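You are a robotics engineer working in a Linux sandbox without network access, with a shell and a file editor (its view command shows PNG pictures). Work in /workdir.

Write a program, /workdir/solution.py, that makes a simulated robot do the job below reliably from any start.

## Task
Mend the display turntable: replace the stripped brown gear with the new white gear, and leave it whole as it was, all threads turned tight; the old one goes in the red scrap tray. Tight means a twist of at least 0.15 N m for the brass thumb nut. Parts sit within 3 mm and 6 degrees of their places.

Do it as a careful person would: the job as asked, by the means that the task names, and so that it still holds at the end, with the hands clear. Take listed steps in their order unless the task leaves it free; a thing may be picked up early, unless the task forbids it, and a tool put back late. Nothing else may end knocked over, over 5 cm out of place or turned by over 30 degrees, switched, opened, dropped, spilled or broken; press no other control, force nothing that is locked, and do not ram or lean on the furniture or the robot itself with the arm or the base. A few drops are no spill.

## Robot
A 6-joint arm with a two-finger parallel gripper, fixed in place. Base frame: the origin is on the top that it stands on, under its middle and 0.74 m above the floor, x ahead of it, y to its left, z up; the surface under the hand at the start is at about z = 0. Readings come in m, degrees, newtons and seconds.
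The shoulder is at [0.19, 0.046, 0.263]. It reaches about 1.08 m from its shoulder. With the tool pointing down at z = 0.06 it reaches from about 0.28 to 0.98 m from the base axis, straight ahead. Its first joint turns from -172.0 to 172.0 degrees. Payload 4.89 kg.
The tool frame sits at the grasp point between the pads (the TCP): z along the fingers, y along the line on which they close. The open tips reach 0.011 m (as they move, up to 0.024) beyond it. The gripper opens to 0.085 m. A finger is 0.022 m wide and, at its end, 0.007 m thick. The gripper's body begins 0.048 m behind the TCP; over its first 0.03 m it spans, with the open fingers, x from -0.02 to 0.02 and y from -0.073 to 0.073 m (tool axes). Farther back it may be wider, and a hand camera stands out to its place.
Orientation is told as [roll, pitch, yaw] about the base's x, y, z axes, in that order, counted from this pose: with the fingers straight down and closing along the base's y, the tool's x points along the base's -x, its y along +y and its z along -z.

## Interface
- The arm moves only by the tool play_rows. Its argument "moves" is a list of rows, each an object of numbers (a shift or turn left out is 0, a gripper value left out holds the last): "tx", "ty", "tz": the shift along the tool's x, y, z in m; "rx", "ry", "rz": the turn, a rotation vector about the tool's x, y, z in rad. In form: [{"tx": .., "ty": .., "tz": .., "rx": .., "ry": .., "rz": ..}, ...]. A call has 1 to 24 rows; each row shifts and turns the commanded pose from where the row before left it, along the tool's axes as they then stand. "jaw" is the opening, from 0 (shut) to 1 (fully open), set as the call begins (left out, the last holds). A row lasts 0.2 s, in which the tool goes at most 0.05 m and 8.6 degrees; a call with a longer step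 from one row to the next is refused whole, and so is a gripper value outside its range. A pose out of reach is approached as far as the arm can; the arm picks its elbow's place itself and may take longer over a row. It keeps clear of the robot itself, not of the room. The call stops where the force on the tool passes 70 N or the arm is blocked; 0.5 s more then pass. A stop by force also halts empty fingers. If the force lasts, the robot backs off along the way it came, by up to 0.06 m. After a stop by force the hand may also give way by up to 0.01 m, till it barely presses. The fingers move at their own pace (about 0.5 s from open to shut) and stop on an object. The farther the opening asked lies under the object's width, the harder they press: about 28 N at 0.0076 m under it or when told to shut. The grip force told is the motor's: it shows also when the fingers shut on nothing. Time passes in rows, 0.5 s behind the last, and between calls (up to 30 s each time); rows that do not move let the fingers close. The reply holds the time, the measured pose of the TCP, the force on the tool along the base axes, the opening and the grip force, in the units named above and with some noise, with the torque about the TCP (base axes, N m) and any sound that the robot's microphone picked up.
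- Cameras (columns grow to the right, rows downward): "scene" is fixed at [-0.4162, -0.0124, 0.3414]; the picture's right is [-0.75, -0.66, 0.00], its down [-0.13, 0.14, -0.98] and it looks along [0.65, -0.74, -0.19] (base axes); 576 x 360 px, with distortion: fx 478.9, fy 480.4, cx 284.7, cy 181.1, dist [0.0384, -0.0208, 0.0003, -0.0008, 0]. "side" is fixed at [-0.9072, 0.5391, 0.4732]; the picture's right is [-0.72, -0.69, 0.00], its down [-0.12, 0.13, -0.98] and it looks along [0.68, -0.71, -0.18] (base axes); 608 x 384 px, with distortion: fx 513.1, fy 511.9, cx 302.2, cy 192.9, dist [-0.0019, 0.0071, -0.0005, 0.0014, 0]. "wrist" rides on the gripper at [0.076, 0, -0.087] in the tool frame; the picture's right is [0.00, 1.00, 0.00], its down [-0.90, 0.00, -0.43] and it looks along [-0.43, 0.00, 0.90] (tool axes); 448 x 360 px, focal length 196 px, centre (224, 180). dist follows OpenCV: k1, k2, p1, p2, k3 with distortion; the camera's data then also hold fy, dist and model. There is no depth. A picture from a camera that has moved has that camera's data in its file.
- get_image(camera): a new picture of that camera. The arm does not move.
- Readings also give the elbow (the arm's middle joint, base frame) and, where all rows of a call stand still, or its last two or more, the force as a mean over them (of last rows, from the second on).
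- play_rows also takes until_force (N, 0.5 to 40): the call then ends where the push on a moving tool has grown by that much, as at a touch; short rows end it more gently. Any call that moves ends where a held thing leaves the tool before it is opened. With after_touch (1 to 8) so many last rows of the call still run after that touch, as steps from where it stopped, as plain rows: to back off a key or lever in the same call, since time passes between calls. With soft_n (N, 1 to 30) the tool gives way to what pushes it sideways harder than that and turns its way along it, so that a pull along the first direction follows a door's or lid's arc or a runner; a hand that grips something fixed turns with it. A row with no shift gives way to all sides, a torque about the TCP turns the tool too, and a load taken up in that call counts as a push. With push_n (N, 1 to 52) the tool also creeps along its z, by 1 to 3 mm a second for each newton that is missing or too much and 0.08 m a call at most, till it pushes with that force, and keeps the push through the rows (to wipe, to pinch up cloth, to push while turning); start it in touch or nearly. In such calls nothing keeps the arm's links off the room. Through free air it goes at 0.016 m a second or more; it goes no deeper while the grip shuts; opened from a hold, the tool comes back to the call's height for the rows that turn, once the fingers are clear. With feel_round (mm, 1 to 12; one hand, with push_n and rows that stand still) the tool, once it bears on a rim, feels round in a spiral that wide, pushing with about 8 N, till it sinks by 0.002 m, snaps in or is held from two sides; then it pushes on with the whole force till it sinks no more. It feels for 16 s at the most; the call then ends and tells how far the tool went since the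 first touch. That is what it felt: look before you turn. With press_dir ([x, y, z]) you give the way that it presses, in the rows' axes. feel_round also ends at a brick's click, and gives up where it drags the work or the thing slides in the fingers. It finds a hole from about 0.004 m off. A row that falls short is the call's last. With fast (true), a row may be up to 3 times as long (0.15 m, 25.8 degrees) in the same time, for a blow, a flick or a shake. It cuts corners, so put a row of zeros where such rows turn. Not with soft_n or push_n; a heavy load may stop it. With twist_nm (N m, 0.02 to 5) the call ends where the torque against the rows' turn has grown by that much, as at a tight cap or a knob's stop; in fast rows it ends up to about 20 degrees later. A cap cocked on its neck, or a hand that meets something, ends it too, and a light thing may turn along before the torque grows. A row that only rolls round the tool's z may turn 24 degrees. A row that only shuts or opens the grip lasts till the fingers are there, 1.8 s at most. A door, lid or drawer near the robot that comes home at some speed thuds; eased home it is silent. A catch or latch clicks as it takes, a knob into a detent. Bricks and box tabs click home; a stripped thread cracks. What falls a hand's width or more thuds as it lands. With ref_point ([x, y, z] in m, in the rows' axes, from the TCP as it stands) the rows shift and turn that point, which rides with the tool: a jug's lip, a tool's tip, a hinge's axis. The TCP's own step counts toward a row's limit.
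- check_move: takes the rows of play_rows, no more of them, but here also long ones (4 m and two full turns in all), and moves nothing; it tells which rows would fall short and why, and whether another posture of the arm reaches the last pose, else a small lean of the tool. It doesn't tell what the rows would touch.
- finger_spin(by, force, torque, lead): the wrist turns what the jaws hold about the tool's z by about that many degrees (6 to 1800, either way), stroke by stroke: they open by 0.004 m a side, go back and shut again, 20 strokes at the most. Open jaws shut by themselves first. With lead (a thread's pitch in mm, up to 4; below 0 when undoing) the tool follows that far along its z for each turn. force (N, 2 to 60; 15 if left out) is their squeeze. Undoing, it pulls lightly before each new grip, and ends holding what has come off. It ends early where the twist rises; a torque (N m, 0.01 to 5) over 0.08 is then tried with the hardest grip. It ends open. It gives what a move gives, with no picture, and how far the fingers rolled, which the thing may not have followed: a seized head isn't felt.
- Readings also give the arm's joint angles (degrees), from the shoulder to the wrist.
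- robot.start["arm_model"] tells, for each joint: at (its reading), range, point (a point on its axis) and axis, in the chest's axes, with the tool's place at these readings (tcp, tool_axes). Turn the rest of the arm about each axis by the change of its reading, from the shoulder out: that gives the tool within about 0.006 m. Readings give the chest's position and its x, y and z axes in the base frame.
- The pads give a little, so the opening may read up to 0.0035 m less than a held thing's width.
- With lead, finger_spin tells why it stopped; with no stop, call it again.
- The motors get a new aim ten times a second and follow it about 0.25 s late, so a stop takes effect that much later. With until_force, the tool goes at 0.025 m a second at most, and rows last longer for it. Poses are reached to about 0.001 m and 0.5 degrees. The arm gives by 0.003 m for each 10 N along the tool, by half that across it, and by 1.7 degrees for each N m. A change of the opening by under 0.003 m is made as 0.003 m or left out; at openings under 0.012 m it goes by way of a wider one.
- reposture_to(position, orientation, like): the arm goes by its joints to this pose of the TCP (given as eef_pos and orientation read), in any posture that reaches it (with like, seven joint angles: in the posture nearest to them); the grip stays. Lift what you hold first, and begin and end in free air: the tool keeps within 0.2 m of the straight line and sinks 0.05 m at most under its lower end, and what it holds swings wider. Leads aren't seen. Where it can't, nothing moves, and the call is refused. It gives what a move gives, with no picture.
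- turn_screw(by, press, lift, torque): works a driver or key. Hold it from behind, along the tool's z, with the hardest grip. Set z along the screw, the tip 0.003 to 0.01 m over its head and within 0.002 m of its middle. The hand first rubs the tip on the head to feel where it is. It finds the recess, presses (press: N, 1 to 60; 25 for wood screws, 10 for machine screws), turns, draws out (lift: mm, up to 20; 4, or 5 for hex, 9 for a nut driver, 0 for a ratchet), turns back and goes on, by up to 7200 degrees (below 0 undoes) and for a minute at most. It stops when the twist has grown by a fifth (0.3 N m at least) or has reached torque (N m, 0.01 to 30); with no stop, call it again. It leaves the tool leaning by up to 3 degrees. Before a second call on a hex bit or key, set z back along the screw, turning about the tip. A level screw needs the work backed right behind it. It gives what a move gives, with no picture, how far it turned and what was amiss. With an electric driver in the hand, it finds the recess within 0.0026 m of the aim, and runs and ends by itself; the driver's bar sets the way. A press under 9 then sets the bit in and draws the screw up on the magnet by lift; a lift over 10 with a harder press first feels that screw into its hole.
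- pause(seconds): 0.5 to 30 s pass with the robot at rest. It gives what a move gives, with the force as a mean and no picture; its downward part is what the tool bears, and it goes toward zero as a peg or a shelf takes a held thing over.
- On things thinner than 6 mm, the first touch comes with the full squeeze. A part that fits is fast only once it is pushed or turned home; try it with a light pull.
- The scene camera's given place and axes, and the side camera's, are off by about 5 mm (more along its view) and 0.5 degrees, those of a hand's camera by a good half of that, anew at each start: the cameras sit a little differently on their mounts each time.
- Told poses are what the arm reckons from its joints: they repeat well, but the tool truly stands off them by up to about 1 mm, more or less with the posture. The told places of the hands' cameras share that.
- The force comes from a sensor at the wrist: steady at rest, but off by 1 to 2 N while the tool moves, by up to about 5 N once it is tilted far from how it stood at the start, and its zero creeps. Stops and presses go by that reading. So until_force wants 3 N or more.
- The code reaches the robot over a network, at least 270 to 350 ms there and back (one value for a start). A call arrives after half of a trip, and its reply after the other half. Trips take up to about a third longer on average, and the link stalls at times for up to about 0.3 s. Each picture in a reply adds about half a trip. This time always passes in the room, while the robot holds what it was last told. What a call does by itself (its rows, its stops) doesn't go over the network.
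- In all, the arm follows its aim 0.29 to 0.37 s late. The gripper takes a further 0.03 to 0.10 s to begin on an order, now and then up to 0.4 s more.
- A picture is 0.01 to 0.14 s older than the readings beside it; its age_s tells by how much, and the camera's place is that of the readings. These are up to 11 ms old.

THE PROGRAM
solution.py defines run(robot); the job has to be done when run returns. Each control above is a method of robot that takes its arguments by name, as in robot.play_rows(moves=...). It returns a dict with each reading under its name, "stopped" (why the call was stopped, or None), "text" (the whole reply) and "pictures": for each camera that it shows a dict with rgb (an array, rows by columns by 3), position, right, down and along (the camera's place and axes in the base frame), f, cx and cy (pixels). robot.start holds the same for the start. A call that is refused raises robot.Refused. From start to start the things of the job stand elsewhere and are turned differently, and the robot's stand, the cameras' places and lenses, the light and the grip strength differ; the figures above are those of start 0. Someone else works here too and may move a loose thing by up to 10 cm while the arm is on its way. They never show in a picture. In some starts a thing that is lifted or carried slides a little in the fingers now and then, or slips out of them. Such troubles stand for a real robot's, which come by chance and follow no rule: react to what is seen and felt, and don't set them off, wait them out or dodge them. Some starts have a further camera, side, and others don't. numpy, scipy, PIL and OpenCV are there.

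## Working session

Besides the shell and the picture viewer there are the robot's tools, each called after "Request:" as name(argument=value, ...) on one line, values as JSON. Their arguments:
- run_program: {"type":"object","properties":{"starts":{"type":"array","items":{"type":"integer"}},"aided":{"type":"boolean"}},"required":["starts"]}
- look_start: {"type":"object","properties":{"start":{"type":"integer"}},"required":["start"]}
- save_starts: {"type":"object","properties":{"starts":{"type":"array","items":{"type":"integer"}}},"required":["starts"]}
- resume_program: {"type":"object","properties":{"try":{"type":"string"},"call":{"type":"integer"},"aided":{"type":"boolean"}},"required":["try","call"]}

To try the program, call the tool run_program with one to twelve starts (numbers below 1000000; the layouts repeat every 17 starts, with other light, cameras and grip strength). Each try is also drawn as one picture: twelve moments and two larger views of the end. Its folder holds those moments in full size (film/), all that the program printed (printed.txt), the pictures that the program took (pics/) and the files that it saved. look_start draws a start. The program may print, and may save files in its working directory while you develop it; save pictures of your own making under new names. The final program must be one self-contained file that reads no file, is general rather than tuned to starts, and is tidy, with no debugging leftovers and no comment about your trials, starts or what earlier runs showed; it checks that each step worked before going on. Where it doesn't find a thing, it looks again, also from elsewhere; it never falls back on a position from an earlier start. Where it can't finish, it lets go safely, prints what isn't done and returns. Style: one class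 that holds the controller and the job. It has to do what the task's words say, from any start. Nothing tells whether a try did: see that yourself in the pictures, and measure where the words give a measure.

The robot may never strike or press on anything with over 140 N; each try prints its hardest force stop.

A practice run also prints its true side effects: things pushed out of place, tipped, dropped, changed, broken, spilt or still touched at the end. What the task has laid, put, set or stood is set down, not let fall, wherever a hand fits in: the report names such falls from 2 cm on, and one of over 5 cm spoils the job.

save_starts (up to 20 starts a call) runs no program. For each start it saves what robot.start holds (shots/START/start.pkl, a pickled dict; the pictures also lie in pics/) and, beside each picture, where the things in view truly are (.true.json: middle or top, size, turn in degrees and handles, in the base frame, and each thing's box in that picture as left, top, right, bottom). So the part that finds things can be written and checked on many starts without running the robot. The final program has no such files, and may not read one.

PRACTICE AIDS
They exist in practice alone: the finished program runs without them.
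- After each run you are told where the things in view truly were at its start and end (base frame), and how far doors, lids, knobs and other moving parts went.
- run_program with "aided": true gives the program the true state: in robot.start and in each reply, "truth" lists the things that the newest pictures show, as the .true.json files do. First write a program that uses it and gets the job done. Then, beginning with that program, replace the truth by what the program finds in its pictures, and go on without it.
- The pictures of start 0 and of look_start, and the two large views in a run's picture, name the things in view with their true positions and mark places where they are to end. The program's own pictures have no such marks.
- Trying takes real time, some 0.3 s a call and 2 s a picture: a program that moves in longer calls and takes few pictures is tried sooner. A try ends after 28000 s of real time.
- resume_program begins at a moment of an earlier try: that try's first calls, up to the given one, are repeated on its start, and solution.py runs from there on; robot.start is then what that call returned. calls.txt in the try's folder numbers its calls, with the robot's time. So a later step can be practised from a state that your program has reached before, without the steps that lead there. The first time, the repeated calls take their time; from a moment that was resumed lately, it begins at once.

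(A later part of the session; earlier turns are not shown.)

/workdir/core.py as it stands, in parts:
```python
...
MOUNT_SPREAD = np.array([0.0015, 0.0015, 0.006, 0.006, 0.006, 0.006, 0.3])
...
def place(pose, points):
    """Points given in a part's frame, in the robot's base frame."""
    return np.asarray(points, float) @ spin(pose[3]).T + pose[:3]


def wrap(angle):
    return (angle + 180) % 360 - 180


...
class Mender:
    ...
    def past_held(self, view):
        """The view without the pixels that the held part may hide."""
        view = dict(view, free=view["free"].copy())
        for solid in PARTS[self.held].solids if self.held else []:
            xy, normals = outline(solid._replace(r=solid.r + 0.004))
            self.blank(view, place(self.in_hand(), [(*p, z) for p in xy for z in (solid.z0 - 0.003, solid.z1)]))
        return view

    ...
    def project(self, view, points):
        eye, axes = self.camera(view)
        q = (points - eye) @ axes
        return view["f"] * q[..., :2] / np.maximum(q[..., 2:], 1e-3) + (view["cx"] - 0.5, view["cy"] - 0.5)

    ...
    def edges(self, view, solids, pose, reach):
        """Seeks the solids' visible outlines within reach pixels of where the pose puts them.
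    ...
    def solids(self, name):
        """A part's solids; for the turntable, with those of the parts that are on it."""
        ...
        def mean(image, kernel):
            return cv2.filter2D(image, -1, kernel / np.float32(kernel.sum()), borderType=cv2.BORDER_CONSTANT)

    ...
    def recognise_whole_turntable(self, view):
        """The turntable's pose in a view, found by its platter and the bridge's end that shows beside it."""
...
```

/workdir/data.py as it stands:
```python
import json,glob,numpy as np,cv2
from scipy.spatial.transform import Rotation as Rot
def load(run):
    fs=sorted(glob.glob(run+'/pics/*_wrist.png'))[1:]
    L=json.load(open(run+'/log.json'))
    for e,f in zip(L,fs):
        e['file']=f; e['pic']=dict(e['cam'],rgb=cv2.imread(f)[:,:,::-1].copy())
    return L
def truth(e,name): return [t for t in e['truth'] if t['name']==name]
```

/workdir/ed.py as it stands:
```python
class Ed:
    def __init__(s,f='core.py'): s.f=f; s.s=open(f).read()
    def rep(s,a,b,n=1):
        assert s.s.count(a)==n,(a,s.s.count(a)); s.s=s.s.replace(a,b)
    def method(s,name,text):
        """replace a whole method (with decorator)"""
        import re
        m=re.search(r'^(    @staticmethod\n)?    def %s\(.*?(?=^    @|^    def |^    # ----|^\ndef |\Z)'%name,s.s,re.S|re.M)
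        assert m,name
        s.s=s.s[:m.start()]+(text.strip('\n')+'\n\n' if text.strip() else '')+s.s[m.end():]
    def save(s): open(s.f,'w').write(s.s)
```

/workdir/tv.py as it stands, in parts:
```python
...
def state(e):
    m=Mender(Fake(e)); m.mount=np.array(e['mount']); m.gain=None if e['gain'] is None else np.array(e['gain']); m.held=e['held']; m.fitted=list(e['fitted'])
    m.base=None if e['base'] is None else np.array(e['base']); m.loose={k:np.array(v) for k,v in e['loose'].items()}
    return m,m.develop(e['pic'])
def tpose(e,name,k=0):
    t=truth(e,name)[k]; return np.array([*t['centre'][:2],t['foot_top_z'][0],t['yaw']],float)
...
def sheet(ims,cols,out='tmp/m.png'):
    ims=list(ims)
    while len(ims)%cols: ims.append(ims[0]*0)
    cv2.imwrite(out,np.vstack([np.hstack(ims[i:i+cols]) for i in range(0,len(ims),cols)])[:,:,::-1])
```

View /workdir/tmp/m.png

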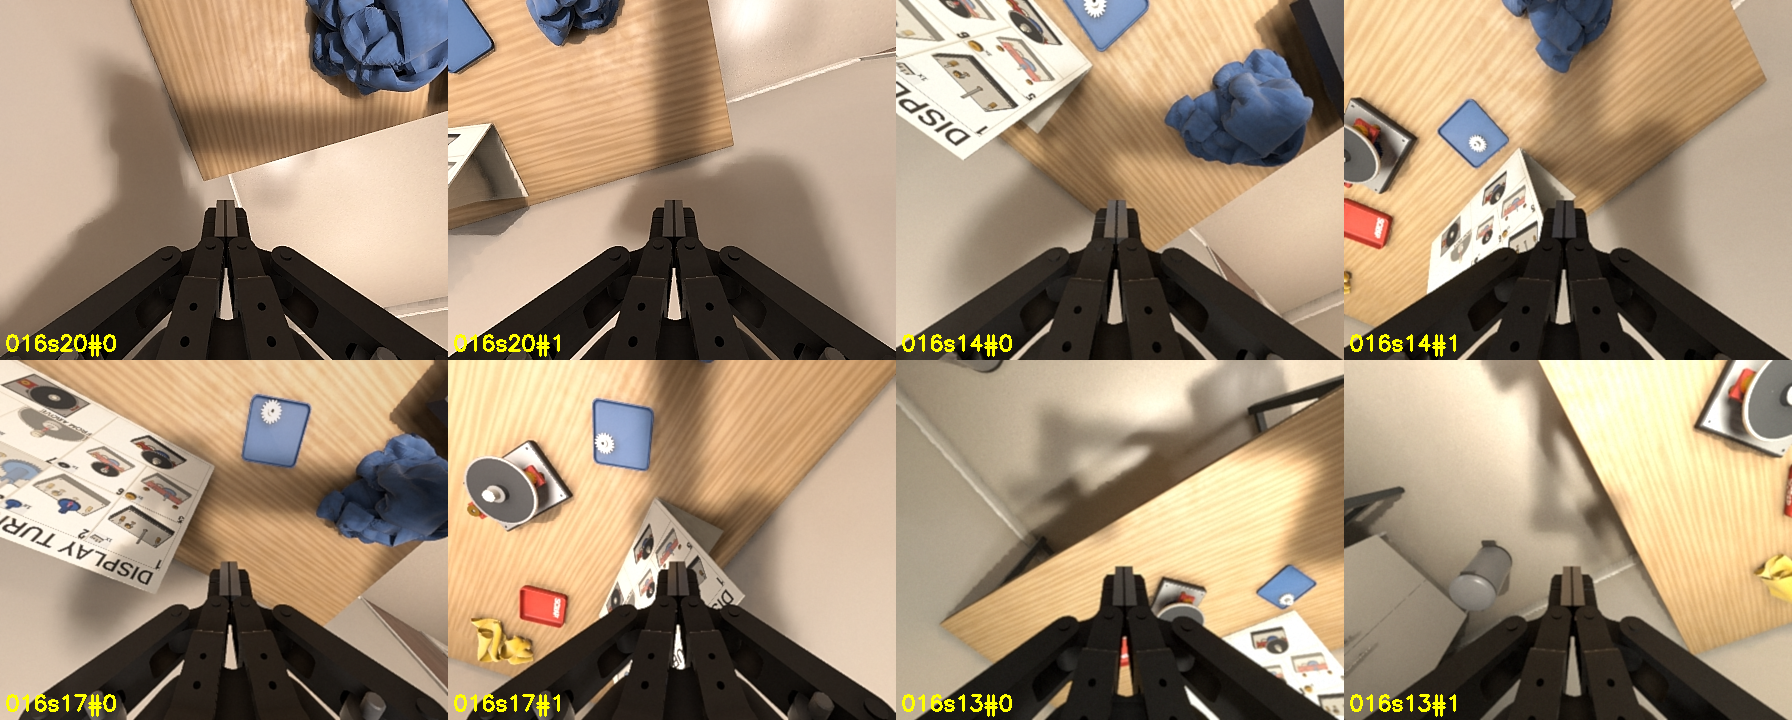

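```bash
cd /workdir && ls shots; cat > t5.py <<'EOF'
import pickle,json,glob,numpy as np,cv2
from tv import sheet
np.set_printoptions(precision=2,suppress=True,linewidth=200)
ims=[]
for d in sorted(glob.glob('shots/*'),key=lambda d:int(d.split('/')[1])):
    s=pickle.load(open(d+'/start.pkl','rb')); c=s['pictures']['scene']
    T=json.load(open(glob.glob(d+'/pics/*scene.true.json')[0])); T=T if isinstance(T,list) else T.get('things',T)
    b=[t for t in T if t['name']=='turntable base']
    print(d,np.array(s['eef_pos']),s['orientation'],np.array(c['position']),np.array(c['along']),b[0]['centre'] if b else None,list(s['pictures']))
    ims.append(cv2.resize(c['rgb'],(432,270),interpolation=cv2.INTER_AREA))
sheet(ims[:16],4)
EOF
python3 t5.py
```

```text
0
1
10
11
12
13
14
15
16
2
3
4
5
6
7
8
9
shots/0 [ 0.32 -0.33  0.35] [0.0, 0.1, 0.1] [-0.42 -0.01  0.34] [ 0.65 -0.74 -0.19] [0.161, -0.61, 0.054] ['scene', 'wrist', 'side']
shots/1 [ 0.42 -0.21  0.29] [-0.1, 0.0, 0.0] [0.26 0.29 0.36] [ 0.12 -0.96 -0.25] [0.287, -0.618, 0.054] ['scene', 'wrist', 'side']
shots/2 [ 0.03 -0.45  0.29] [0.0, 0.0, 0.0] [0.36 0.49 0.46] [-0.07 -0.96 -0.27] [0.294, -0.69, 0.054] ['scene', 'wrist', 'side']
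shots/3 [ 0.17 -0.47  0.36] [-0.1, 0.0, -0.1] [-0.53 -1.1   0.32] [ 0.82  0.54 -0.19] [0.163, -0.613, 0.054] ['scene', 'wrist', 'side']
shots/4 [0.53 0.14 0.34] [0.0, -0.1, 0.0] [ 0.06 -0.4   0.34] [ 0.66  0.73 -0.2 ] [0.659, 0.209, 0.054] ['scene', 'wrist', 'side']
shots/5 [ 0.14 -0.42  0.39] [0.0, 0.0, 0.0] [-0.04  0.22  0.63] [ 0.3  -0.82 -0.49] [0.282, -0.468, 0.054] ['scene', 'wrist', 'side']
shots/6 [ 0.02 -0.53  0.31] [-0.1, 0.0, 0.0] [-0.1  -0.94  0.82] [ 0.43  0.47 -0.77] [0.245, -0.534, 0.054] ['scene', 'wrist', 'side']
shots/7 [ 0.06 -0.51  0.33] [-0.1, 0.0, 0.3] [-0.12 -1.16  0.88] [ 0.39  0.52 -0.76] [0.193, -0.59, 0.054] ['scene', 'wrist', 'side']
shots/8 [ 0.27 -0.43  0.39] [0.0, 0.0, 0.0] [-0.07 -1.26  0.7 ] [ 0.37  0.69 -0.63] [0.334, -0.703, 0.054] ['scene', 'wrist', 'side']
shots/9 [-0.05 -0.57  0.31] [-0.1, 0.0, 0.0] [-0.34 -1.06  0.59] [ 0.65  0.58 -0.49] [0.257, -0.559, 0.054] ['scene', 'wrist', 'side']
shots/10 [ 0.39 -0.32  0.36] [0.0, 0.0, 0.0] [-0.02 -1.13  0.87] [ 0.25  0.61 -0.75] [0.15, -0.575, 0.054] ['scene', 'wrist', 'side']
shots/11 [-0.09 -0.77  0.26] [0.0, 0.0, 0.0] [-0.25 -1.1   0.64] [ 0.53  0.64 -0.56] [0.308, -0.476, 0.054] ['scene', 'wrist', 'side']
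shots/12 [ 0.33 -0.39  0.32] [0.0, 0.0, 0.1] [-0.1 -1.2  0.7] [ 0.41  0.63 -0.66] [0.331, -0.676, 0.054] ['scene', 'wrist', 'side']
shots/13 [ 0.59 -0.18  0.29] [0.0, 0.0, 0.0] [ 1.2  -0.02  0.85] [-0.63  0.15 -0.76] [0.652, 0.206, 0.054] ['scene', 'wrist', 'side']
shots/14 [ 0.47 -0.26  0.31] [0.0, 0.0, 0.0] [-0.07 -1.21  0.78] [ 0.3   0.67 -0.68] [0.193, -0.631, 0.054] ['scene', 'wrist', 'side']
shots/15 [ 0.17 -0.59  0.37] [-0.1, 0.0, 0.0] [0.52 0.12 0.64] [-0.33 -0.71 -0.62] [0.209, -0.512, 0.054] ['scene', 'wrist', 'side']
shots/16 [ 0.06 -0.45  0.28] [0.0, -0.1, 0.0] [ 0.09 -1.08  0.82] [ 0.21  0.61 -0.77] [0.308, -0.521, 0.054] ['scene', 'wrist', 'side']
```

View /workdir/tmp/m.png

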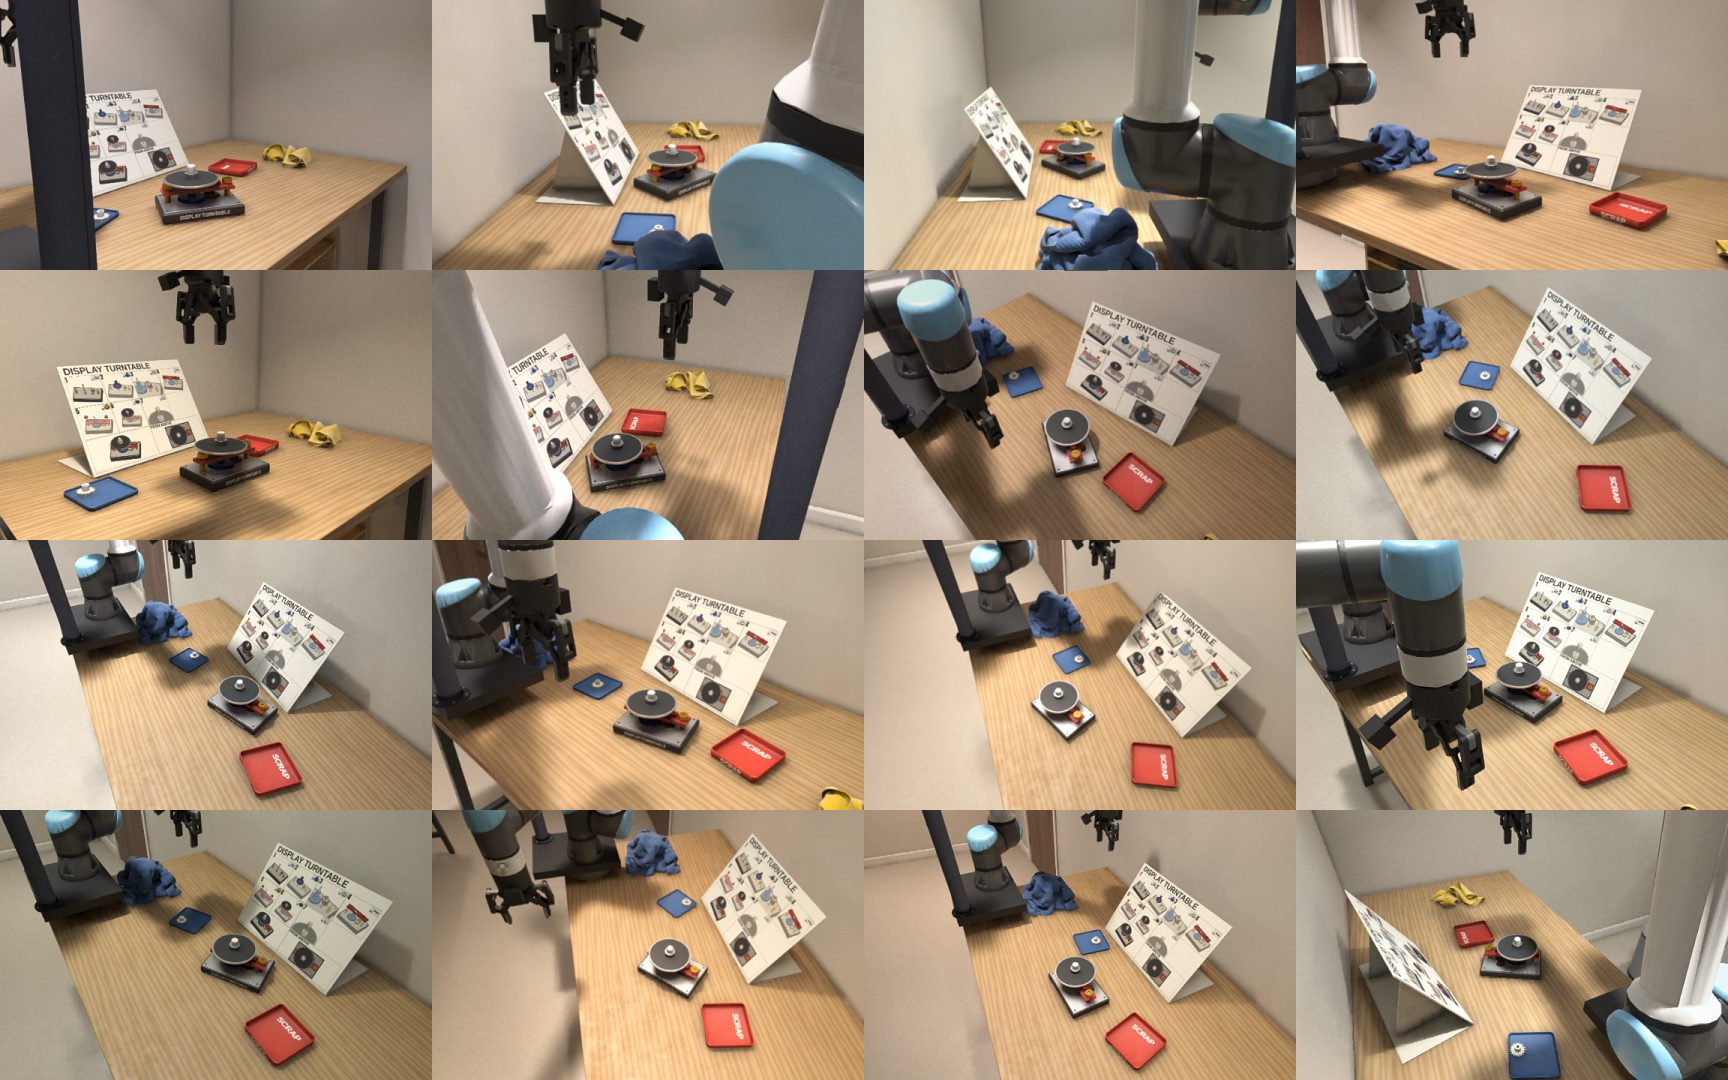

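```bash
cd /workdir && for s in 9 10 11 12 13 14 15 16 17 18 19; do echo == $s $(grep "q [0-9.]* \[" runs/016_start$s/trace.txt | sed 's/.* q //; s/  */ /g' | awk '{printf "%s ", $1} END{print $0}'); done; grep -c . runs/016_start17/trace.txt; grep "look #" runs/016_start1[067]/trace.txt | grep "[0-9] survey" | head -20 | cut -c1-70
```

```text
== 9 0.97 0.97 0.98 0.98 0.98 [ 2.5 1.47 -6.18 -0.05 -2.1 4.67 0.16]
== 10 0.92 0.94 0.64 0.97 0.97 0.69 0.94 0.95 0.95 0.98 0.98 [ 0.11 -2.53 1.71 -0.06 -0.88 2.8 0.07]
== 11 0.92 0.93 0.93 0.95 0.95 [-0.58 -0.66 -1.55 -0.24 -0.54 0.18 0.2 ]
== 12 0.84 0.86 0.91 0.93 0.93 [-0.71 -0.51 -2.11 -0.11 -0.08 -0.12 0.33]
== 13 0.92 0.93 0.92 0.94 0.94 [-3.04 -3.53 0.66 -0.05 0.39 -1.28 0.37]
== 14 0.94 0.95 0.95 0.98 0.98 [10.18 0.78 1.8 -0.04 -4.63 9.31 0.28]
== 15 0.86 0.91 0.94 0.97 0.97 [ 0.31 0.4 -1.11 0.1 0.2 -0.62 0.11]
== 16 0.94 0.94 0.65 0.95 0.95 0.95 0.95 0.95 [-0.02 -3.59 6.86 -0.2 -0.77 1.53 0.17]
== 17 0.97 0.97 0.67 0.97 0.97 0.73 0.39 0.39 [-29.73 27.2 4.37 0.2 -0.05 -0.26 0.22]
== 18 0.97 0.97 0.97 0.96 0.96 [ 0.18 0.31 -1.83 -0.16 -0.07 -0.09 0.17]
== 19 0.95 0.95 0.95 0.95 0.95 [ 1.41 -1.25 0.37 0.04 1.22 -1.62 0.17]
301
runs/016_start10/trace.txt:   27.7   look #5 survey/attempt
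runs/016_start10/trace.txt:   30.1   look #6 survey/attempt
runs/016_start10/trace.txt:   34.5   look #7 survey/attempt
runs/016_start10/trace.txt:   61.9   look #12 survey/attempt
runs/016_start10/trace.txt:   64.3   look #13 survey/attempt
runs/016_start10/trace.txt:   68.5   look #14 survey/attempt
runs/016_start10/trace.txt:   96.7   look #19 survey/attempt
runs/016_start10/trace.txt:   99.0   look #20 survey/attempt
runs/016_start10/trace.txt:  103.2   look #21 survey/attempt
runs/016_start10/trace.txt:  107.4   look #22 survey/attempt
runs/016_start16/trace.txt:   27.2   look #5 survey/attempt
runs/016_start16/trace.txt:   29.4   look #6 survey/attempt
runs/016_start16/trace.txt:   33.6   look #7 survey/attempt
runs/016_start16/trace.txt:   59.5   look #12 survey/attempt
runs/016_start16/trace.txt:   61.7   look #13 survey/attempt
runs/016_start16/trace.txt:   65.8   look #14 survey/attempt
runs/016_start16/trace.txt:   69.8   look #15 survey/attempt
runs/016_start17/trace.txt:   81.9   look #15 survey/attempt
runs/016_start17/trace.txt:   84.2   look #16 survey/attempt
runs/016_start17/trace.txt:   88.3   look #17 survey/attempt
```

```bash
cd /workdir && python3 - <<'EOF'
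from ed import Ed
e=Ed()
e.rep("from scipy.optimize import least_squares\n","")
e.method('fit','''
    def fit(self, solids, pose, views, free=(0, 1, 3), reaches=(6, 3, 1.5, 1.5), calibrate=False):
        """Fits the free members of a pose, and if asked the camera's mount, to the outlines in the views.

        Gives the pose and the share of the outlines that was found in place.
        """
        pose, free = np.array(pose, float), list(free)
        start, spread = pose[free], np.array([0.05, 0.05, 0.05, 50])[free]

        def misses(x, found):
            pose[free] = start + x[:len(free)] * spread
            if calibrate:
                self.mount = x[len(free):] * MOUNT_SPREAD
            return np.concatenate([((self.project(view, place(pose, e[:, :3])) - e[:, 3:5]) * e[:, 5:7]).sum(1)
                                   + self.mount[6] * e[:, 8] for view, e in zip(views, found)])

        x = np.append(np.zeros(len(free)), self.mount / MOUNT_SPREAD if calibrate else [])
        unit = np.eye(len(x))
        for reach in reaches:
            found = [self.edges(view, solids, pose, reach) for view in views]
            clear = np.concatenate([e[:, 7] for e in found])
            if np.count_nonzero(clear) < 8:
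                return pose, 0.0
            slopes = np.array([misses(x + d, found) - misses(x - d, found) for d in 0.005 * unit]) / 0.01
            miss = misses(x, found)
            for scale in np.array([1, 0.5, 0.3, 0.2, 0.2]) * reach:
                weighted = slopes * clear ** 2 / (1 + (miss / scale) ** 2)
                x = x - np.linalg.solve(weighted @ slopes.T + unit, weighted @ miss + x)
                miss = misses(x, found)
        return pose, float(np.mean((clear > 0) & (np.abs(miss) < 0.8)))
''')
e.save()
EOF
cat > t6.py <<'EOF'
from tv import *
import sys,time
M=np.array([1000,1000,1000,57.3,57.3,57.3,1])
for r in ['016_start%d'%s for s in (9,10,11,12,13,14,15,16,17,18,19)]+['015_start%d'%s for s in (1,4,8)]:
    L=load('runs/'+r); idx=[i for i,e in enumerate(L) if e['tag'].startswith('survey')]
    runs=[i for i in idx if all(i+k in idx for k in range(4))]; i0=runs[-1]
    m,v=state(L[i0-1]); m.mount[:]=0; t=time.time()
    p=m.recognise_whole_turntable(v); t=time.time()-t; vs=[v]; qs=[]
    if p is None: print('none'); p=tpose(L[i0],'turntable base')
    for e in L[i0:i0+4]:
        vs.append(state(e)[1]); p,q=m.fit(m.solids('turntable'),p,vs,calibrate=True); qs.append(q)
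    d=(p-tpose(L[i0],'turntable base'))*U; d[3]=wrap(d[3])
    hs=[]
    for e in L[i0+4:]:
        if e['tag'].startswith('hover') and len(hs)<3:
            m2,v=state(e); m2.mount=m.mount; p2,q=m2.fit(m2.solids('turntable'),tpose(e,'turntable base'),[m2.past_held(v)]); d2=(p2-tpose(e,'turntable base'))*U; hs.append(np.r_[d2[[0,1,3]],q])
    print(r[4:],'%.1f'%t,np.array(qs),(m.mount*M).round(1),d[[0,1,3]].round(1),*[h.round(1) for h in hs[:2]])
EOF
python3 t6.py
```

```text
start9 0.4 [0.97 0.97 0.97 0.98] [-1.5  1.3 -6.2 -0.1 -0.   0.2  0.2] [ 1.  -0.  -0.2] [ 1.  -0.1 -0.2  1. ] [ 1.2  0.1 -0.2  1. ]
start10 0.4 [0.94 0.95 0.96 0.96] [-2.2 -2.2  1.8  0.   0.4  0.2  0.1] [ 1.2 -0.1  0. ] [1.3 0.2 0.  0.9] [1.1 0.1 0.  0.9]
start11 0.5 [0.92 0.93 0.93 0.94] [-1.1 -0.4 -1.4 -0.2 -0.3 -0.2  0.3] [-0.8 -0.   0.2] [-0.9  0.1  0.2  0.9] [-1.2  0.5 -0.6  0.9]
start12 0.5 [0.84 0.85 0.88 0.9 ] [-1.2 -0.5 -2.1 -0.1  0.1 -0.2  0.4] [1.3 0.2 0. ] [ 1.2  0.3 -0.   0.9] [ 1.3 -0.2 -0.2  0.9]
start13 0.4 [0.92 0.93 0.91 0.93] [-1.9 -2.9  0.7  0.2 -0.2 -0.1  0.4] [ 0.3  0.5 -0.3] [ 0.1  0.3 -0.2  0.9] [-0.1  0.5 -0.2  0.9]
start14 0.5 [0.94 0.95 0.96 0.96] [ 1.9 -0.2  1.4 -0.1 -0.2 -0.2  0.3] [ 1.  -1.1 -0.5] [ 0.8 -1.  -0.5  0.9] [ 0.6 -0.7 -0.5  1. ]
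start15 0.4 [0.86 0.91 0.92 0.93] [ 0.6  0.5 -1.   0.2  0.  -0.2  0.2] [ 0.9 -1.1 -0.2] [ 1.  -0.7 -0.2  0.9] [ 1.  -0.6 -0.2  1. ]
start16 0.4 [0.95 0.95 0.95 0.95] [-1.7 -4.2  6.9 -0.4  0.1 -0.1  0.2] [ 1.3 -1.1  0.3] [ 1.7 -0.9  0.2  0.9] [ 1.5 -0.8  0.2  0.9]
start17 0.4 [0.97 0.97 0.98 0.97] [-2.7 -0.7 -8.7  0.3 -0.2 -0.1  0.3] [ 0.7 -0.6 -0.5]
start18 0.4 [0.97 0.97 0.97 0.96] [ 0.1  0.5 -1.7 -0.1 -0.1 -0.1  0.2] [0.8 0.8 0.1] [0.6 1.1 0.1 0.9] [0.7 1.3 0.2 0.9]
start19 0.4 [0.95 0.95 0.95 0.95] [ 2.9 -0.9  0.5  0.2  0.5 -0.1  0.2] [-0.4 -1.6  0. ] [-0.6 -1.5  0.   1. ] [-0.6 -1.3 -0.   1. ]
start1 0.5 [0.96 0.96 0.96 0.97] [ 1.5 -1.5  5.5  0.  -0.2 -0.3  0.3] [-0.7  0.1  0.2] [-0.6  0.1  0.2  0.9] [0.3 0.3 0.3 0.9]
start4 0.5 [0.96 0.96 0.95 0.95] [ 2.6 -3.4  1.5 -0.1  0.2 -0.1  0.2] [0.4 0.9 0.3] [0.2 1.2 0.3 0.9] [-0.   1.2  0.2  0.9]
start8 0.5 [0.94 0.94 0.95 0.95] [ 3.1 -1.3  1.   0.  -0.  -0.   0.2] [-0.5  0.3  0.3] [-0.6  0.5  0.3  1. ] [-0.6  0.6  0.3  0.9]
```

```bash
cd /workdir && cat > tr.sh <<'EOF'
#!/bin/sh
# tr.sh run t0 t1 [width]
awk -v a=$2 -v b=$3 '$1>=a && $1<=b' runs/$(echo $1 | sed 's/s/_start/')/trace.txt | grep -v "> spots\|> check_hold" | sed "s/array//g; s/  */ /g; s/\[[\"']stopped.*//; s/the force on the tool changed.*/TOUCH/; s/until_force/uf/; s/'//g" | cut -c1-${4:-130}
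EOF
chmod +x tr.sh; ./tr.sh 016s9 255 269 200; echo; ./tr.sh 016s16 250 271; echo;  ./tr.sh 016s19 222 262; echo; ./tr.sh 016s10 528 566
```

```text
 256.4 . 7 {} 0.2614 -0.6333 0.1547 | -0.1 0.1 -81.0 F 0.2 0.1 -0.1 Mz 0.0 op 0.0372 
 256.4 look #16 hover/take_off
 256.4 fit 23 [ 252.2 -560.1 0. 279.5] d [3.4 0.4 0. 0.6] q 0.09 
 256.4 > find turntable 0.3
 258.6 . 4 {} 0.2585 -0.6193 0.3002 | 0.0 0.0 -81.0 F 0.2 -0.2 -0.1 Mz -0.02 op 0.0372 
 258.6 look #17 inspect/find/hover
 258.6 > recognise turntable [ 2.488000e-01 -5.604000e-01 0.000000e+00 2.789196e+02]
 258.6 = [(([ 0.259, -0.558, 0. , 102. ]), 0.35), (([ 9.40e-02, -6.28e-01, 0.00e+00, 9.60e+01]), 0.34), (([-0.146, -0.828, 0. , 72. ]), 0.2)]
 258.6 fit 23 [ 259.8 -558.9 0. 99.5] d [ 0.9 -0.5 0. -2.5] q 0.74 
 258.6 fit 23 [ 249.9 -560.4 0. 279.5] d [1.1 0. 0. 0.6] q 0.23 
 258.6 fit 23 [ 96.2 -626.2 0. 92.9] d [ 2.4 2.2 0. -3.1] q 0.07 
 258.6 fit 23 [-136.2 -843.9 0. 83.5] d [ 9.9 -15.5 0. 11.5] q 0.13 
 258.6 = [ 0.2598 -0.5589 0. 99.5204]
 258.6 = [ 0.2598 -0.5589 0. 99.5204]
 263.0 . 12 {} 0.2531 -0.5525 0.228 | 0.0 -0.1 9.3 F -0.2 -0.1 0.1 Mz 0.0 op 0.0372 
 266.3 . 12 {} 0.2488 -0.4913 0.1601 | 0.0 0.1 91.8 F -0.2 -0.1 0.0 Mz 0.02 op 0.0372 [out of reach, approached as far as the arm can: row 12 (row 12: joint 6 at its end (1 is at the shoulder); short 
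 266.3 !!! the arm did not get to [ 0.248 -0.486 0.155]: out of reach
 266.3 > recover
 267.8 . 1 {jaw: 0.579} 0.2489 -0.4915 0.161 | 0.0 0.1 91.7 F 0.2 -0.2 0.3 Mz 0.05 op 0.0493 
 267.8 > take_off far nut
 267.8 > hover far nut
 268.9 . 1 {} 0.2496 -0.491 0.1608 | 0.0 0.1 91.7 F 0.1 -0.7 0.2 Mz 0.02 op 0.0493 [out of reach, approached as far as the arm can: row 1 (row 1: joint 6 at its end (1 is at the shoulder); short by 0.
 268.9 !!! the arm did not get to [ 0.248 -0.486 0.155]: out of reach
 268.9 > recover

 250.6 . 5 {uf: 5} 0.316 -0.4472 0.0926 | 0.0 0.2 -37.9 F 0.5 1.2 0.4 Mz 0.0 op 0.0248 stopped in row 3: TOUCH
 253.7 . 10 {jaw: 0.409} 0.3169 -0.4475 0.0926 | -0.2 -0.1 -157.7 F 0.1 0.4 0.3 Mz 0.03 op 0.0347 
 257.3 . 12 {jaw: 0.0} 0.3162 -0.4472 0.0931 | 0.1 0.4 -37.9 F -2.6 4.8 1.2 Mz 0.0 op 0.0248 
 258.8 . 6 {uf: 5} 0.3163 -0.4472 0.0931 | 0.1 0.4 -37.8 F -0.1 1.0 -0.1 Mz 0.01 op 0.0248 stopped in row 3: TOUCH
 262.0 . 10 {jaw: 0.409} 0.3169 -0.4479 0.0928 | -0.1 0.2 -157.9 F 0.1 0.0 0.4 Mz 0.02 op 0.0347 
 265.6 . 12 {jaw: 0.0} 0.3165 -0.4473 0.0929 | 0.1 0.2 -37.8 F -0.6 0.2 0.1 Mz 0.01 op 0.0248 
 267.5 . 5 {uf: 5} 0.3165 -0.4474 0.1023 | 0.1 0.2 -37.8 F 0.1 0.0 -0.2 Mz 0.01 op 0.0248 
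 268.9 . 2 {uf: 8} 0.3165 -0.4474 0.1058 | 0.1 0.2 -37.8 F -0.1 0.1 -0.2 Mz 0.03 op 0.0248 
 270.3 . 2 {} 0.3165 -0.4473 0.1547 | 0.1 0.2 -37.8 F -0.2 0.0 0.3 Mz 0.02 op 0.0129 
 270.3 !!! the near nut slipped out of the fingers
 270.3 > recover

 222.5 . 11 {jaw: 0.0} 0.2458 -0.6327 0.0932 | 0.1 0.1 12.6 F -3.4 5.7 1.2 Mz -0.03 op 0.024 
 224.1 . 6 {uf: 5} 0.2458 -0.6327 0.0932 | 0.1 0.2 12.7 F -0.4 0.9 0.1 Mz 0.0 op 0.024 stopped in row 3: TOUCH
 227.0 . 9 {jaw: 0.409} 0.2461 -0.6339 0.0928 | 0.0 0.2 -107.7 F 0.5 0.0 0.3 Mz 0.0 op 0.0344 
 230.3 . 11 {jaw: 0.0} 0.246 -0.6333 0.0931 | 0.3 0.1 12.5 F -0.1 3.9 1.7 Mz -0.02 op 0.024 
 232.3 . 5 {uf: 5} 0.2459 -0.6339 0.1032 | 0.1 0.1 12.4 F 0.0 0.4 -0.1 Mz -0.01 op 0.024 
 233.4 . 1 {uf: 8} 0.2459 -0.634 0.106 | 0.1 0.1 12.4 F 0.5 0.0 0.3 Mz -0.01 op 0.024 
 234.8 . 2 {} 0.2459 -0.6338 0.155 | 0.2 0.1 12.4 F 0.3 0.1 0.0 Mz -0.01 op 0.024 
 234.8 > parking_spot near nut -47.3638
 234.8 = [ 0.11 -0.745]
 234.8 > lay_down [ 0.11 -0.745] -47.3638
 237.7 . 8 {} 0.1095 -0.7443 0.1554 | 0.2 0.0 -47.5 F 0.8 0.8 0.1 Mz -0.01 op 0.024 
 239.1 . 3 {} 0.1093 -0.7451 0.0628 | 0.1 0.0 -47.4 F 0.7 0.0 1.0 Mz 0.0 op 0.0 stopped in row 3: the held thing left the tool; th
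 239.1 !!! the near nut slipped out of the fingers
 239.1 > recover
 240.5 . 1 {jaw: 0.141} 0.1094 -0.7451 0.0627 | 0.1 0.0 -47.4 F 1.0 0.3 0.9 Mz 0.0 op 0.012 
 245.2 . 19 {uf: 12} 0.1097 -0.7448 0.1566 | 0.1 0.0 -47.4 F 0.6 -0.2 0.6 Mz -0.01 op 0.012 
 245.2 > take_off near nut
 245.2 > pick_up near nut
 246.6 . 1 {jaw: 0.433} 0.1097 -0.7449 0.1563 | 0.1 0.0 -47.4 F 0.9 -0.1 0.1 Mz -0.02 op 0.0368 
 246.6 > find near nut 0.155
 249.1 . 8 {} 0.2964 -0.6878 0.3714 | 0.1 0.2 8.2 F 0.4 0.1 -0.3 Mz -0.03 op 0.0368 
 249.1 look #13 lookout/lookouts/guesses/find
 249.1 > recognise near nut
 249.1 = [(([ 0.289, -1.128, 0. , 0. ]), 0.31), (([ 0.325, -1.136, 0. , 0. ]), 0.2)]
 249.1 fit 3 [ 291.5 -1128.9 0. 0. ] d [ 2.5 -0.4 0. 0. ] q 0.35 
 249.1 fit 3 [ 322.4 -1137.1 0. 0. ] d [-2.5 -0.9 0. 0. ] q 0.24 
 253.0 . 12 {} 0.2958 -0.6881 0.3708 | 0.0 0.1 -81.9 F 0.6 0.0 0.5 Mz 0.01 op 0.0368 
 253.0 look #14 lookout/lookouts/guesses/find
 253.0 > recognise near nut
 253.0 = [(([ 0.164, -0.715, 0. , 0. ]), 0.5), (([ 0.355, -0.768, 0. , 0. ]), 0.23)]
 253.0 fit 3 [ 165.9 -710.3 0. 0. ] d [2.4 4.3 0. 0. ] q 0.62 
 253.0 fit 3 [ 354.4 -765.4 0. 0. ] d [-1. 2.9 0. 0. ] q 0.63 
 253.0 = [ 0.1659 -0.7103 0. 0. ]
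 257.0 . 12 {} 0.225 -0.6973 0.1561 | 0.2 -0.1 12.6 F 0.8 0.2 -0.4 Mz 0.01 op 0.0368 
 257.0 look #15 inspect/find/pick_up
 257.0 > recognise near nut [ 0.1659 -0.7103 0. 0. ]
 257.0 = [(([ 0.162, -0.709, 0. , 0. ]), 0.7)]
 257.0 fit 3 [ 162.3 -708.9 0. 0. ] d [-0.2 -0. 0. 0. ] q 0.69 
 257.0 fit 3 [ 162.3 -708.9 0. 0. ] d [-3.7 1.4 0. 0. ] q 0.69 
 257.0 = [ 0.1623 -0.7089 0. 0. ]
 257.0 = [ 0.1623 -0.7089 0. 0. ]
 258.7 . 1 {} 0.2211 -0.6966 0.1558 | 0.2 -0.1 12.4 F 1.1 0.3 -0.3 Mz 0.0 op 0.0368 
 260.1 . 2 {} 0.2203 -0.6955 0.1008 | -0.1 0.0 12.9 F 0.8 0.1 0.9 Mz 0.0 op 0.0368 
 260.1 look #16 inspect/pick_up/take_off
 260.1 > recognise near nut [ 0.1623 -0.7089 0. 0. ]
 260.1 = [(([ 0.163, -0.709, 0. , 0. ]), 0.72)]
 260.1 fit 3 [ 161.8 -708.7 0. 0. ] d [-1.3 0.2 0. 0. ] q 0.69 
 260.1 fit 3 [ 161.8 -708.7 0. 0. ] d [-0.5 0.2 0. 0. ] q 0.69 
 260.1 = [ 0.1618 -0.7087 0. 0. ]
 260.1 > grasp near nut [ 0.1618 -0.7087 0.028 ] 12.6362
 261.9 . 2 {jaw: 0.433} 0.1618 -0.7096 0.1003 | 0.0 -0.1 12.8 F 0.3 0.4 0.5 Mz 0.0 op 0.0368 

 528.2 . 7 {jaw: 0.0} 0.177 -0.6438 0.0931 | 0.0 -0.1 -41.9 F 0.2 1.2 -0.1 Mz -0.05 op 0.0241 
 529.8 . 6 {uf: 5} 0.177 -0.6438 0.0931 | 0.0 -0.1 -41.9 F -0.1 0.9 0.0 Mz -0.02 op 0.0241 stopped in row 3: TOUCH
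 532.3 . 6 {jaw: 0.409} 0.1765 -0.6441 0.0929 | -0.1 -0.1 -101.6 F -0.1 0.5 -0.8 Mz -0.01 op 0.0345 
 535.0 . 7 {jaw: 0.0} 0.1767 -0.644 0.0932 | 0.0 -0.1 -41.9 F 0.5 0.8 -0.6 Mz 0.0 op 0.0244 
 537.3 . 6 {uf: 5} 0.1766 -0.6441 0.1031 | 0.0 -0.1 -41.9 F 0.5 0.4 -1.5 Mz -0.01 op 0.0244 
 538.4 . 1 {uf: 8} 0.1767 -0.644 0.1061 | 0.0 -0.1 -41.9 F -0.4 0.0 -1.2 Mz -0.01 op 0.0244 
 539.9 . 2 {} 0.1768 -0.644 0.155 | 0.0 -0.1 -41.9 F 0.0 0.4 -0.7 Mz -0.02 op 0.0 stopped in row 2: the held thing left the tool; 
 539.9 !!! the far nut slipped out of the fingers
 539.9 > recover
 541.3 . 1 {jaw: 0.141} 0.1768 -0.644 0.155 | 0.0 -0.1 -41.9 F 0.1 0.5 -0.5 Mz -0.02 op 0.0119 
 541.3 > take_off far nut
 541.3 > pick_up far nut
 542.7 . 1 {jaw: 0.433} 0.1768 -0.644 0.155 | 0.0 -0.1 -41.9 F 0.0 0.5 -0.5 Mz -0.01 op 0.0368 
 542.7 > find far nut 0.155
 544.9 . 6 {} 0.1534 -0.5736 0.3701 | -0.2 0.3 -0.1 F -0.3 0.3 -0.4 Mz -0.01 op 0.0368 
 544.9 look #29 lookout/lookouts/guesses/find
 544.9 > recognise far nut
 544.9 = [(([ 0.337, -0.591, 0. , 0. ]), 0.61), (([ 0.174, -1.085, 0. , 0. ]), 0.33), (([ 0.194, -0.662, 0. , 0. ]), 0.28), (([ 0.
 544.9 fit 3 [ 335.6 -590.6 0. 0. ] d [-1.1 0.1 0. 0. ] q 1.00 
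 544.9 fit 3 [ 171.3 -1082.5 0. 0. ] d [-2.4 2.1 0. 0. ] q 0.39 
 544.9 fit 3 [ 191.8 -659.1 0. 0. ] d [-2.3 2.9 0. 0. ] q 0.54 
 544.9 fit 3 [ 287.1 -1142.2 0. 0. ] d [1.3 0.9 0. 0. ] q 0.43 
 544.9 = [ 0.3356 -0.5906 0. 0. ]
 548.6 . 9 {} 0.3545 -0.6473 0.1541 | -0.1 0.0 -71.7 F 0.4 -0.2 -0.5 Mz -0.01 op 0.0368 
 548.6 look #30 inspect/find/pick_up
 548.6 > recognise far nut [ 0.3356 -0.5906 0. 0. ]
 548.6 = [(([ 0.341, -0.582, 0. , 0. ]), 0.31), (([ 0.114, -0.665, 0. , 0. ]), 0.2)]
 548.6 fit 3 [ 338.6 -579.8 0. 0. ] d [-2.6 2.1 0. 0. ] q 0.42 
 548.6 fit 3 [ 337.7 -594.7 0. 0. ] d [ 2.1 -4. 0. 0. ] q 0.00 
 548.6 fit 3 [ 117.5 -662.9 0. 0. ] d [3.4 2.4 0. 0. ] q 0.37 
 551.9 . 8 {} 0.1526 -0.5737 0.3695 | 0.0 0.0 -89.9 F 0.0 0.7 0.0 Mz -0.01 op 0.0368 
 551.9 look #31 lookout/lookouts/guesses/find
 551.9 > recognise far nut
 551.9 = [(([ 0.335, -0.59 , 0. , 0. ]), 0.68), (([ 0.309, -0.514, 0. , 0. ]), 0.47), (([ 0.177, -0.674, 0. , 0. ]), 0.42), (([ 0.
 551.9 fit 3 [ 333.1 -588.9 0. 0. ] d [-1.7 1.5 0. 0. ] q 0.98 
 551.9 fit 3 [ 176.7 -671.3 0. 0. ] d [-0.2 3. 0. 0. ] q 0.58 
 551.9 fit 3 [ 119.4 -1103.9 0. 0. ] d [1. 3.2 0. 0. ] q 0.48 
 551.9 = [ 0.3331 -0.5889 0. 0. ]
 555.2 . 8 {} 0.3523 -0.6455 0.1545 | 0.2 0.2 -72.1 F -0.4 0.7 -0.6 Mz -0.01 op 0.0368 
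 555.2 look #32 inspect/find/pick_up
 555.2 > recognise far nut [ 0.3331 -0.5889 0. 0. ]
 555.2 = [(([ 0.338, -0.579, 0. , 0. ]), 0.64)]
 555.2 fit 3 [ 338. -579.5 0. 0. ] d [-0.3 -0.1 0. 0. ] q 1.00 
 555.2 fit 3 [ 328.9 -591.9 0. 0. ] d [-4.1 -3. 0. 0. ] q 0.17 
 555.2 = [ 0.338 -0.5795 0. 0. ]
 555.2 = [ 0.338 -0.5795 0. 0. ]
 557.0 . 1 {} 0.3568 -0.637 0.1547 | 0.2 0.0 -71.7 F 0.3 0.4 -0.4 Mz 0.0 op 0.0368 
 558.4 . 2 {} 0.3568 -0.6366 0.0997 | -0.1 -0.1 -71.7 F -0.1 0.5 0.3 Mz 0.0 op 0.0368 
 558.4 look #33 inspect/pick_up/take_off
 558.4 > recognise far nut [ 0.338 -0.5795 0. 0. ]
 558.4 = [(([ 0.339, -0.58 , 0. , 0. ]), 0.47)]
 558.4 fit 3 [ 337.5 -579.2 0. 0. ] d [-1.4 1. 0. 0. ] q 0.69 
 558.4 fit 3 [ 337.5 -579.2 0. 0. ] d [-0.5 0.3 0. 0. ] q 0.71 
 558.4 = [ 0.3375 -0.5792 0. 0. ]
 558.4 > grasp far nut [ 0.3375 -0.5792 0.028 ] -71.8299
 560.3 . 2 {jaw: 0.433} 0.3375 -0.5793 0.0998 | 0.0 -0.3 -71.7 F 0.5 0.1 -0.1 Mz 0.0 op 0.0368 
 561.8 . 2 {} 0.3375 -0.5789 0.0482 | -0.1 -0.1 -71.7 F 0.1 -0.1 -0.4 Mz 0.0 op 0.0368 
 564.0 . 6 {uf: 5} 0.3373 -0.5788 0.0277 | -0.1 -0.1 -71.7 F 0.1 0.5 -0.2 Mz 0.0 op 0.0368 
 565.4 . 1 {jaw: 0.0} 0.3373 -0.5788 0.0276 | -0.1 -0.2 -72.2 F 0.2 0.7 -0.4 Mz 0.0 op 0.0 
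 565.4 !!! the fingers missed the far nut
 565.4 > recover
```

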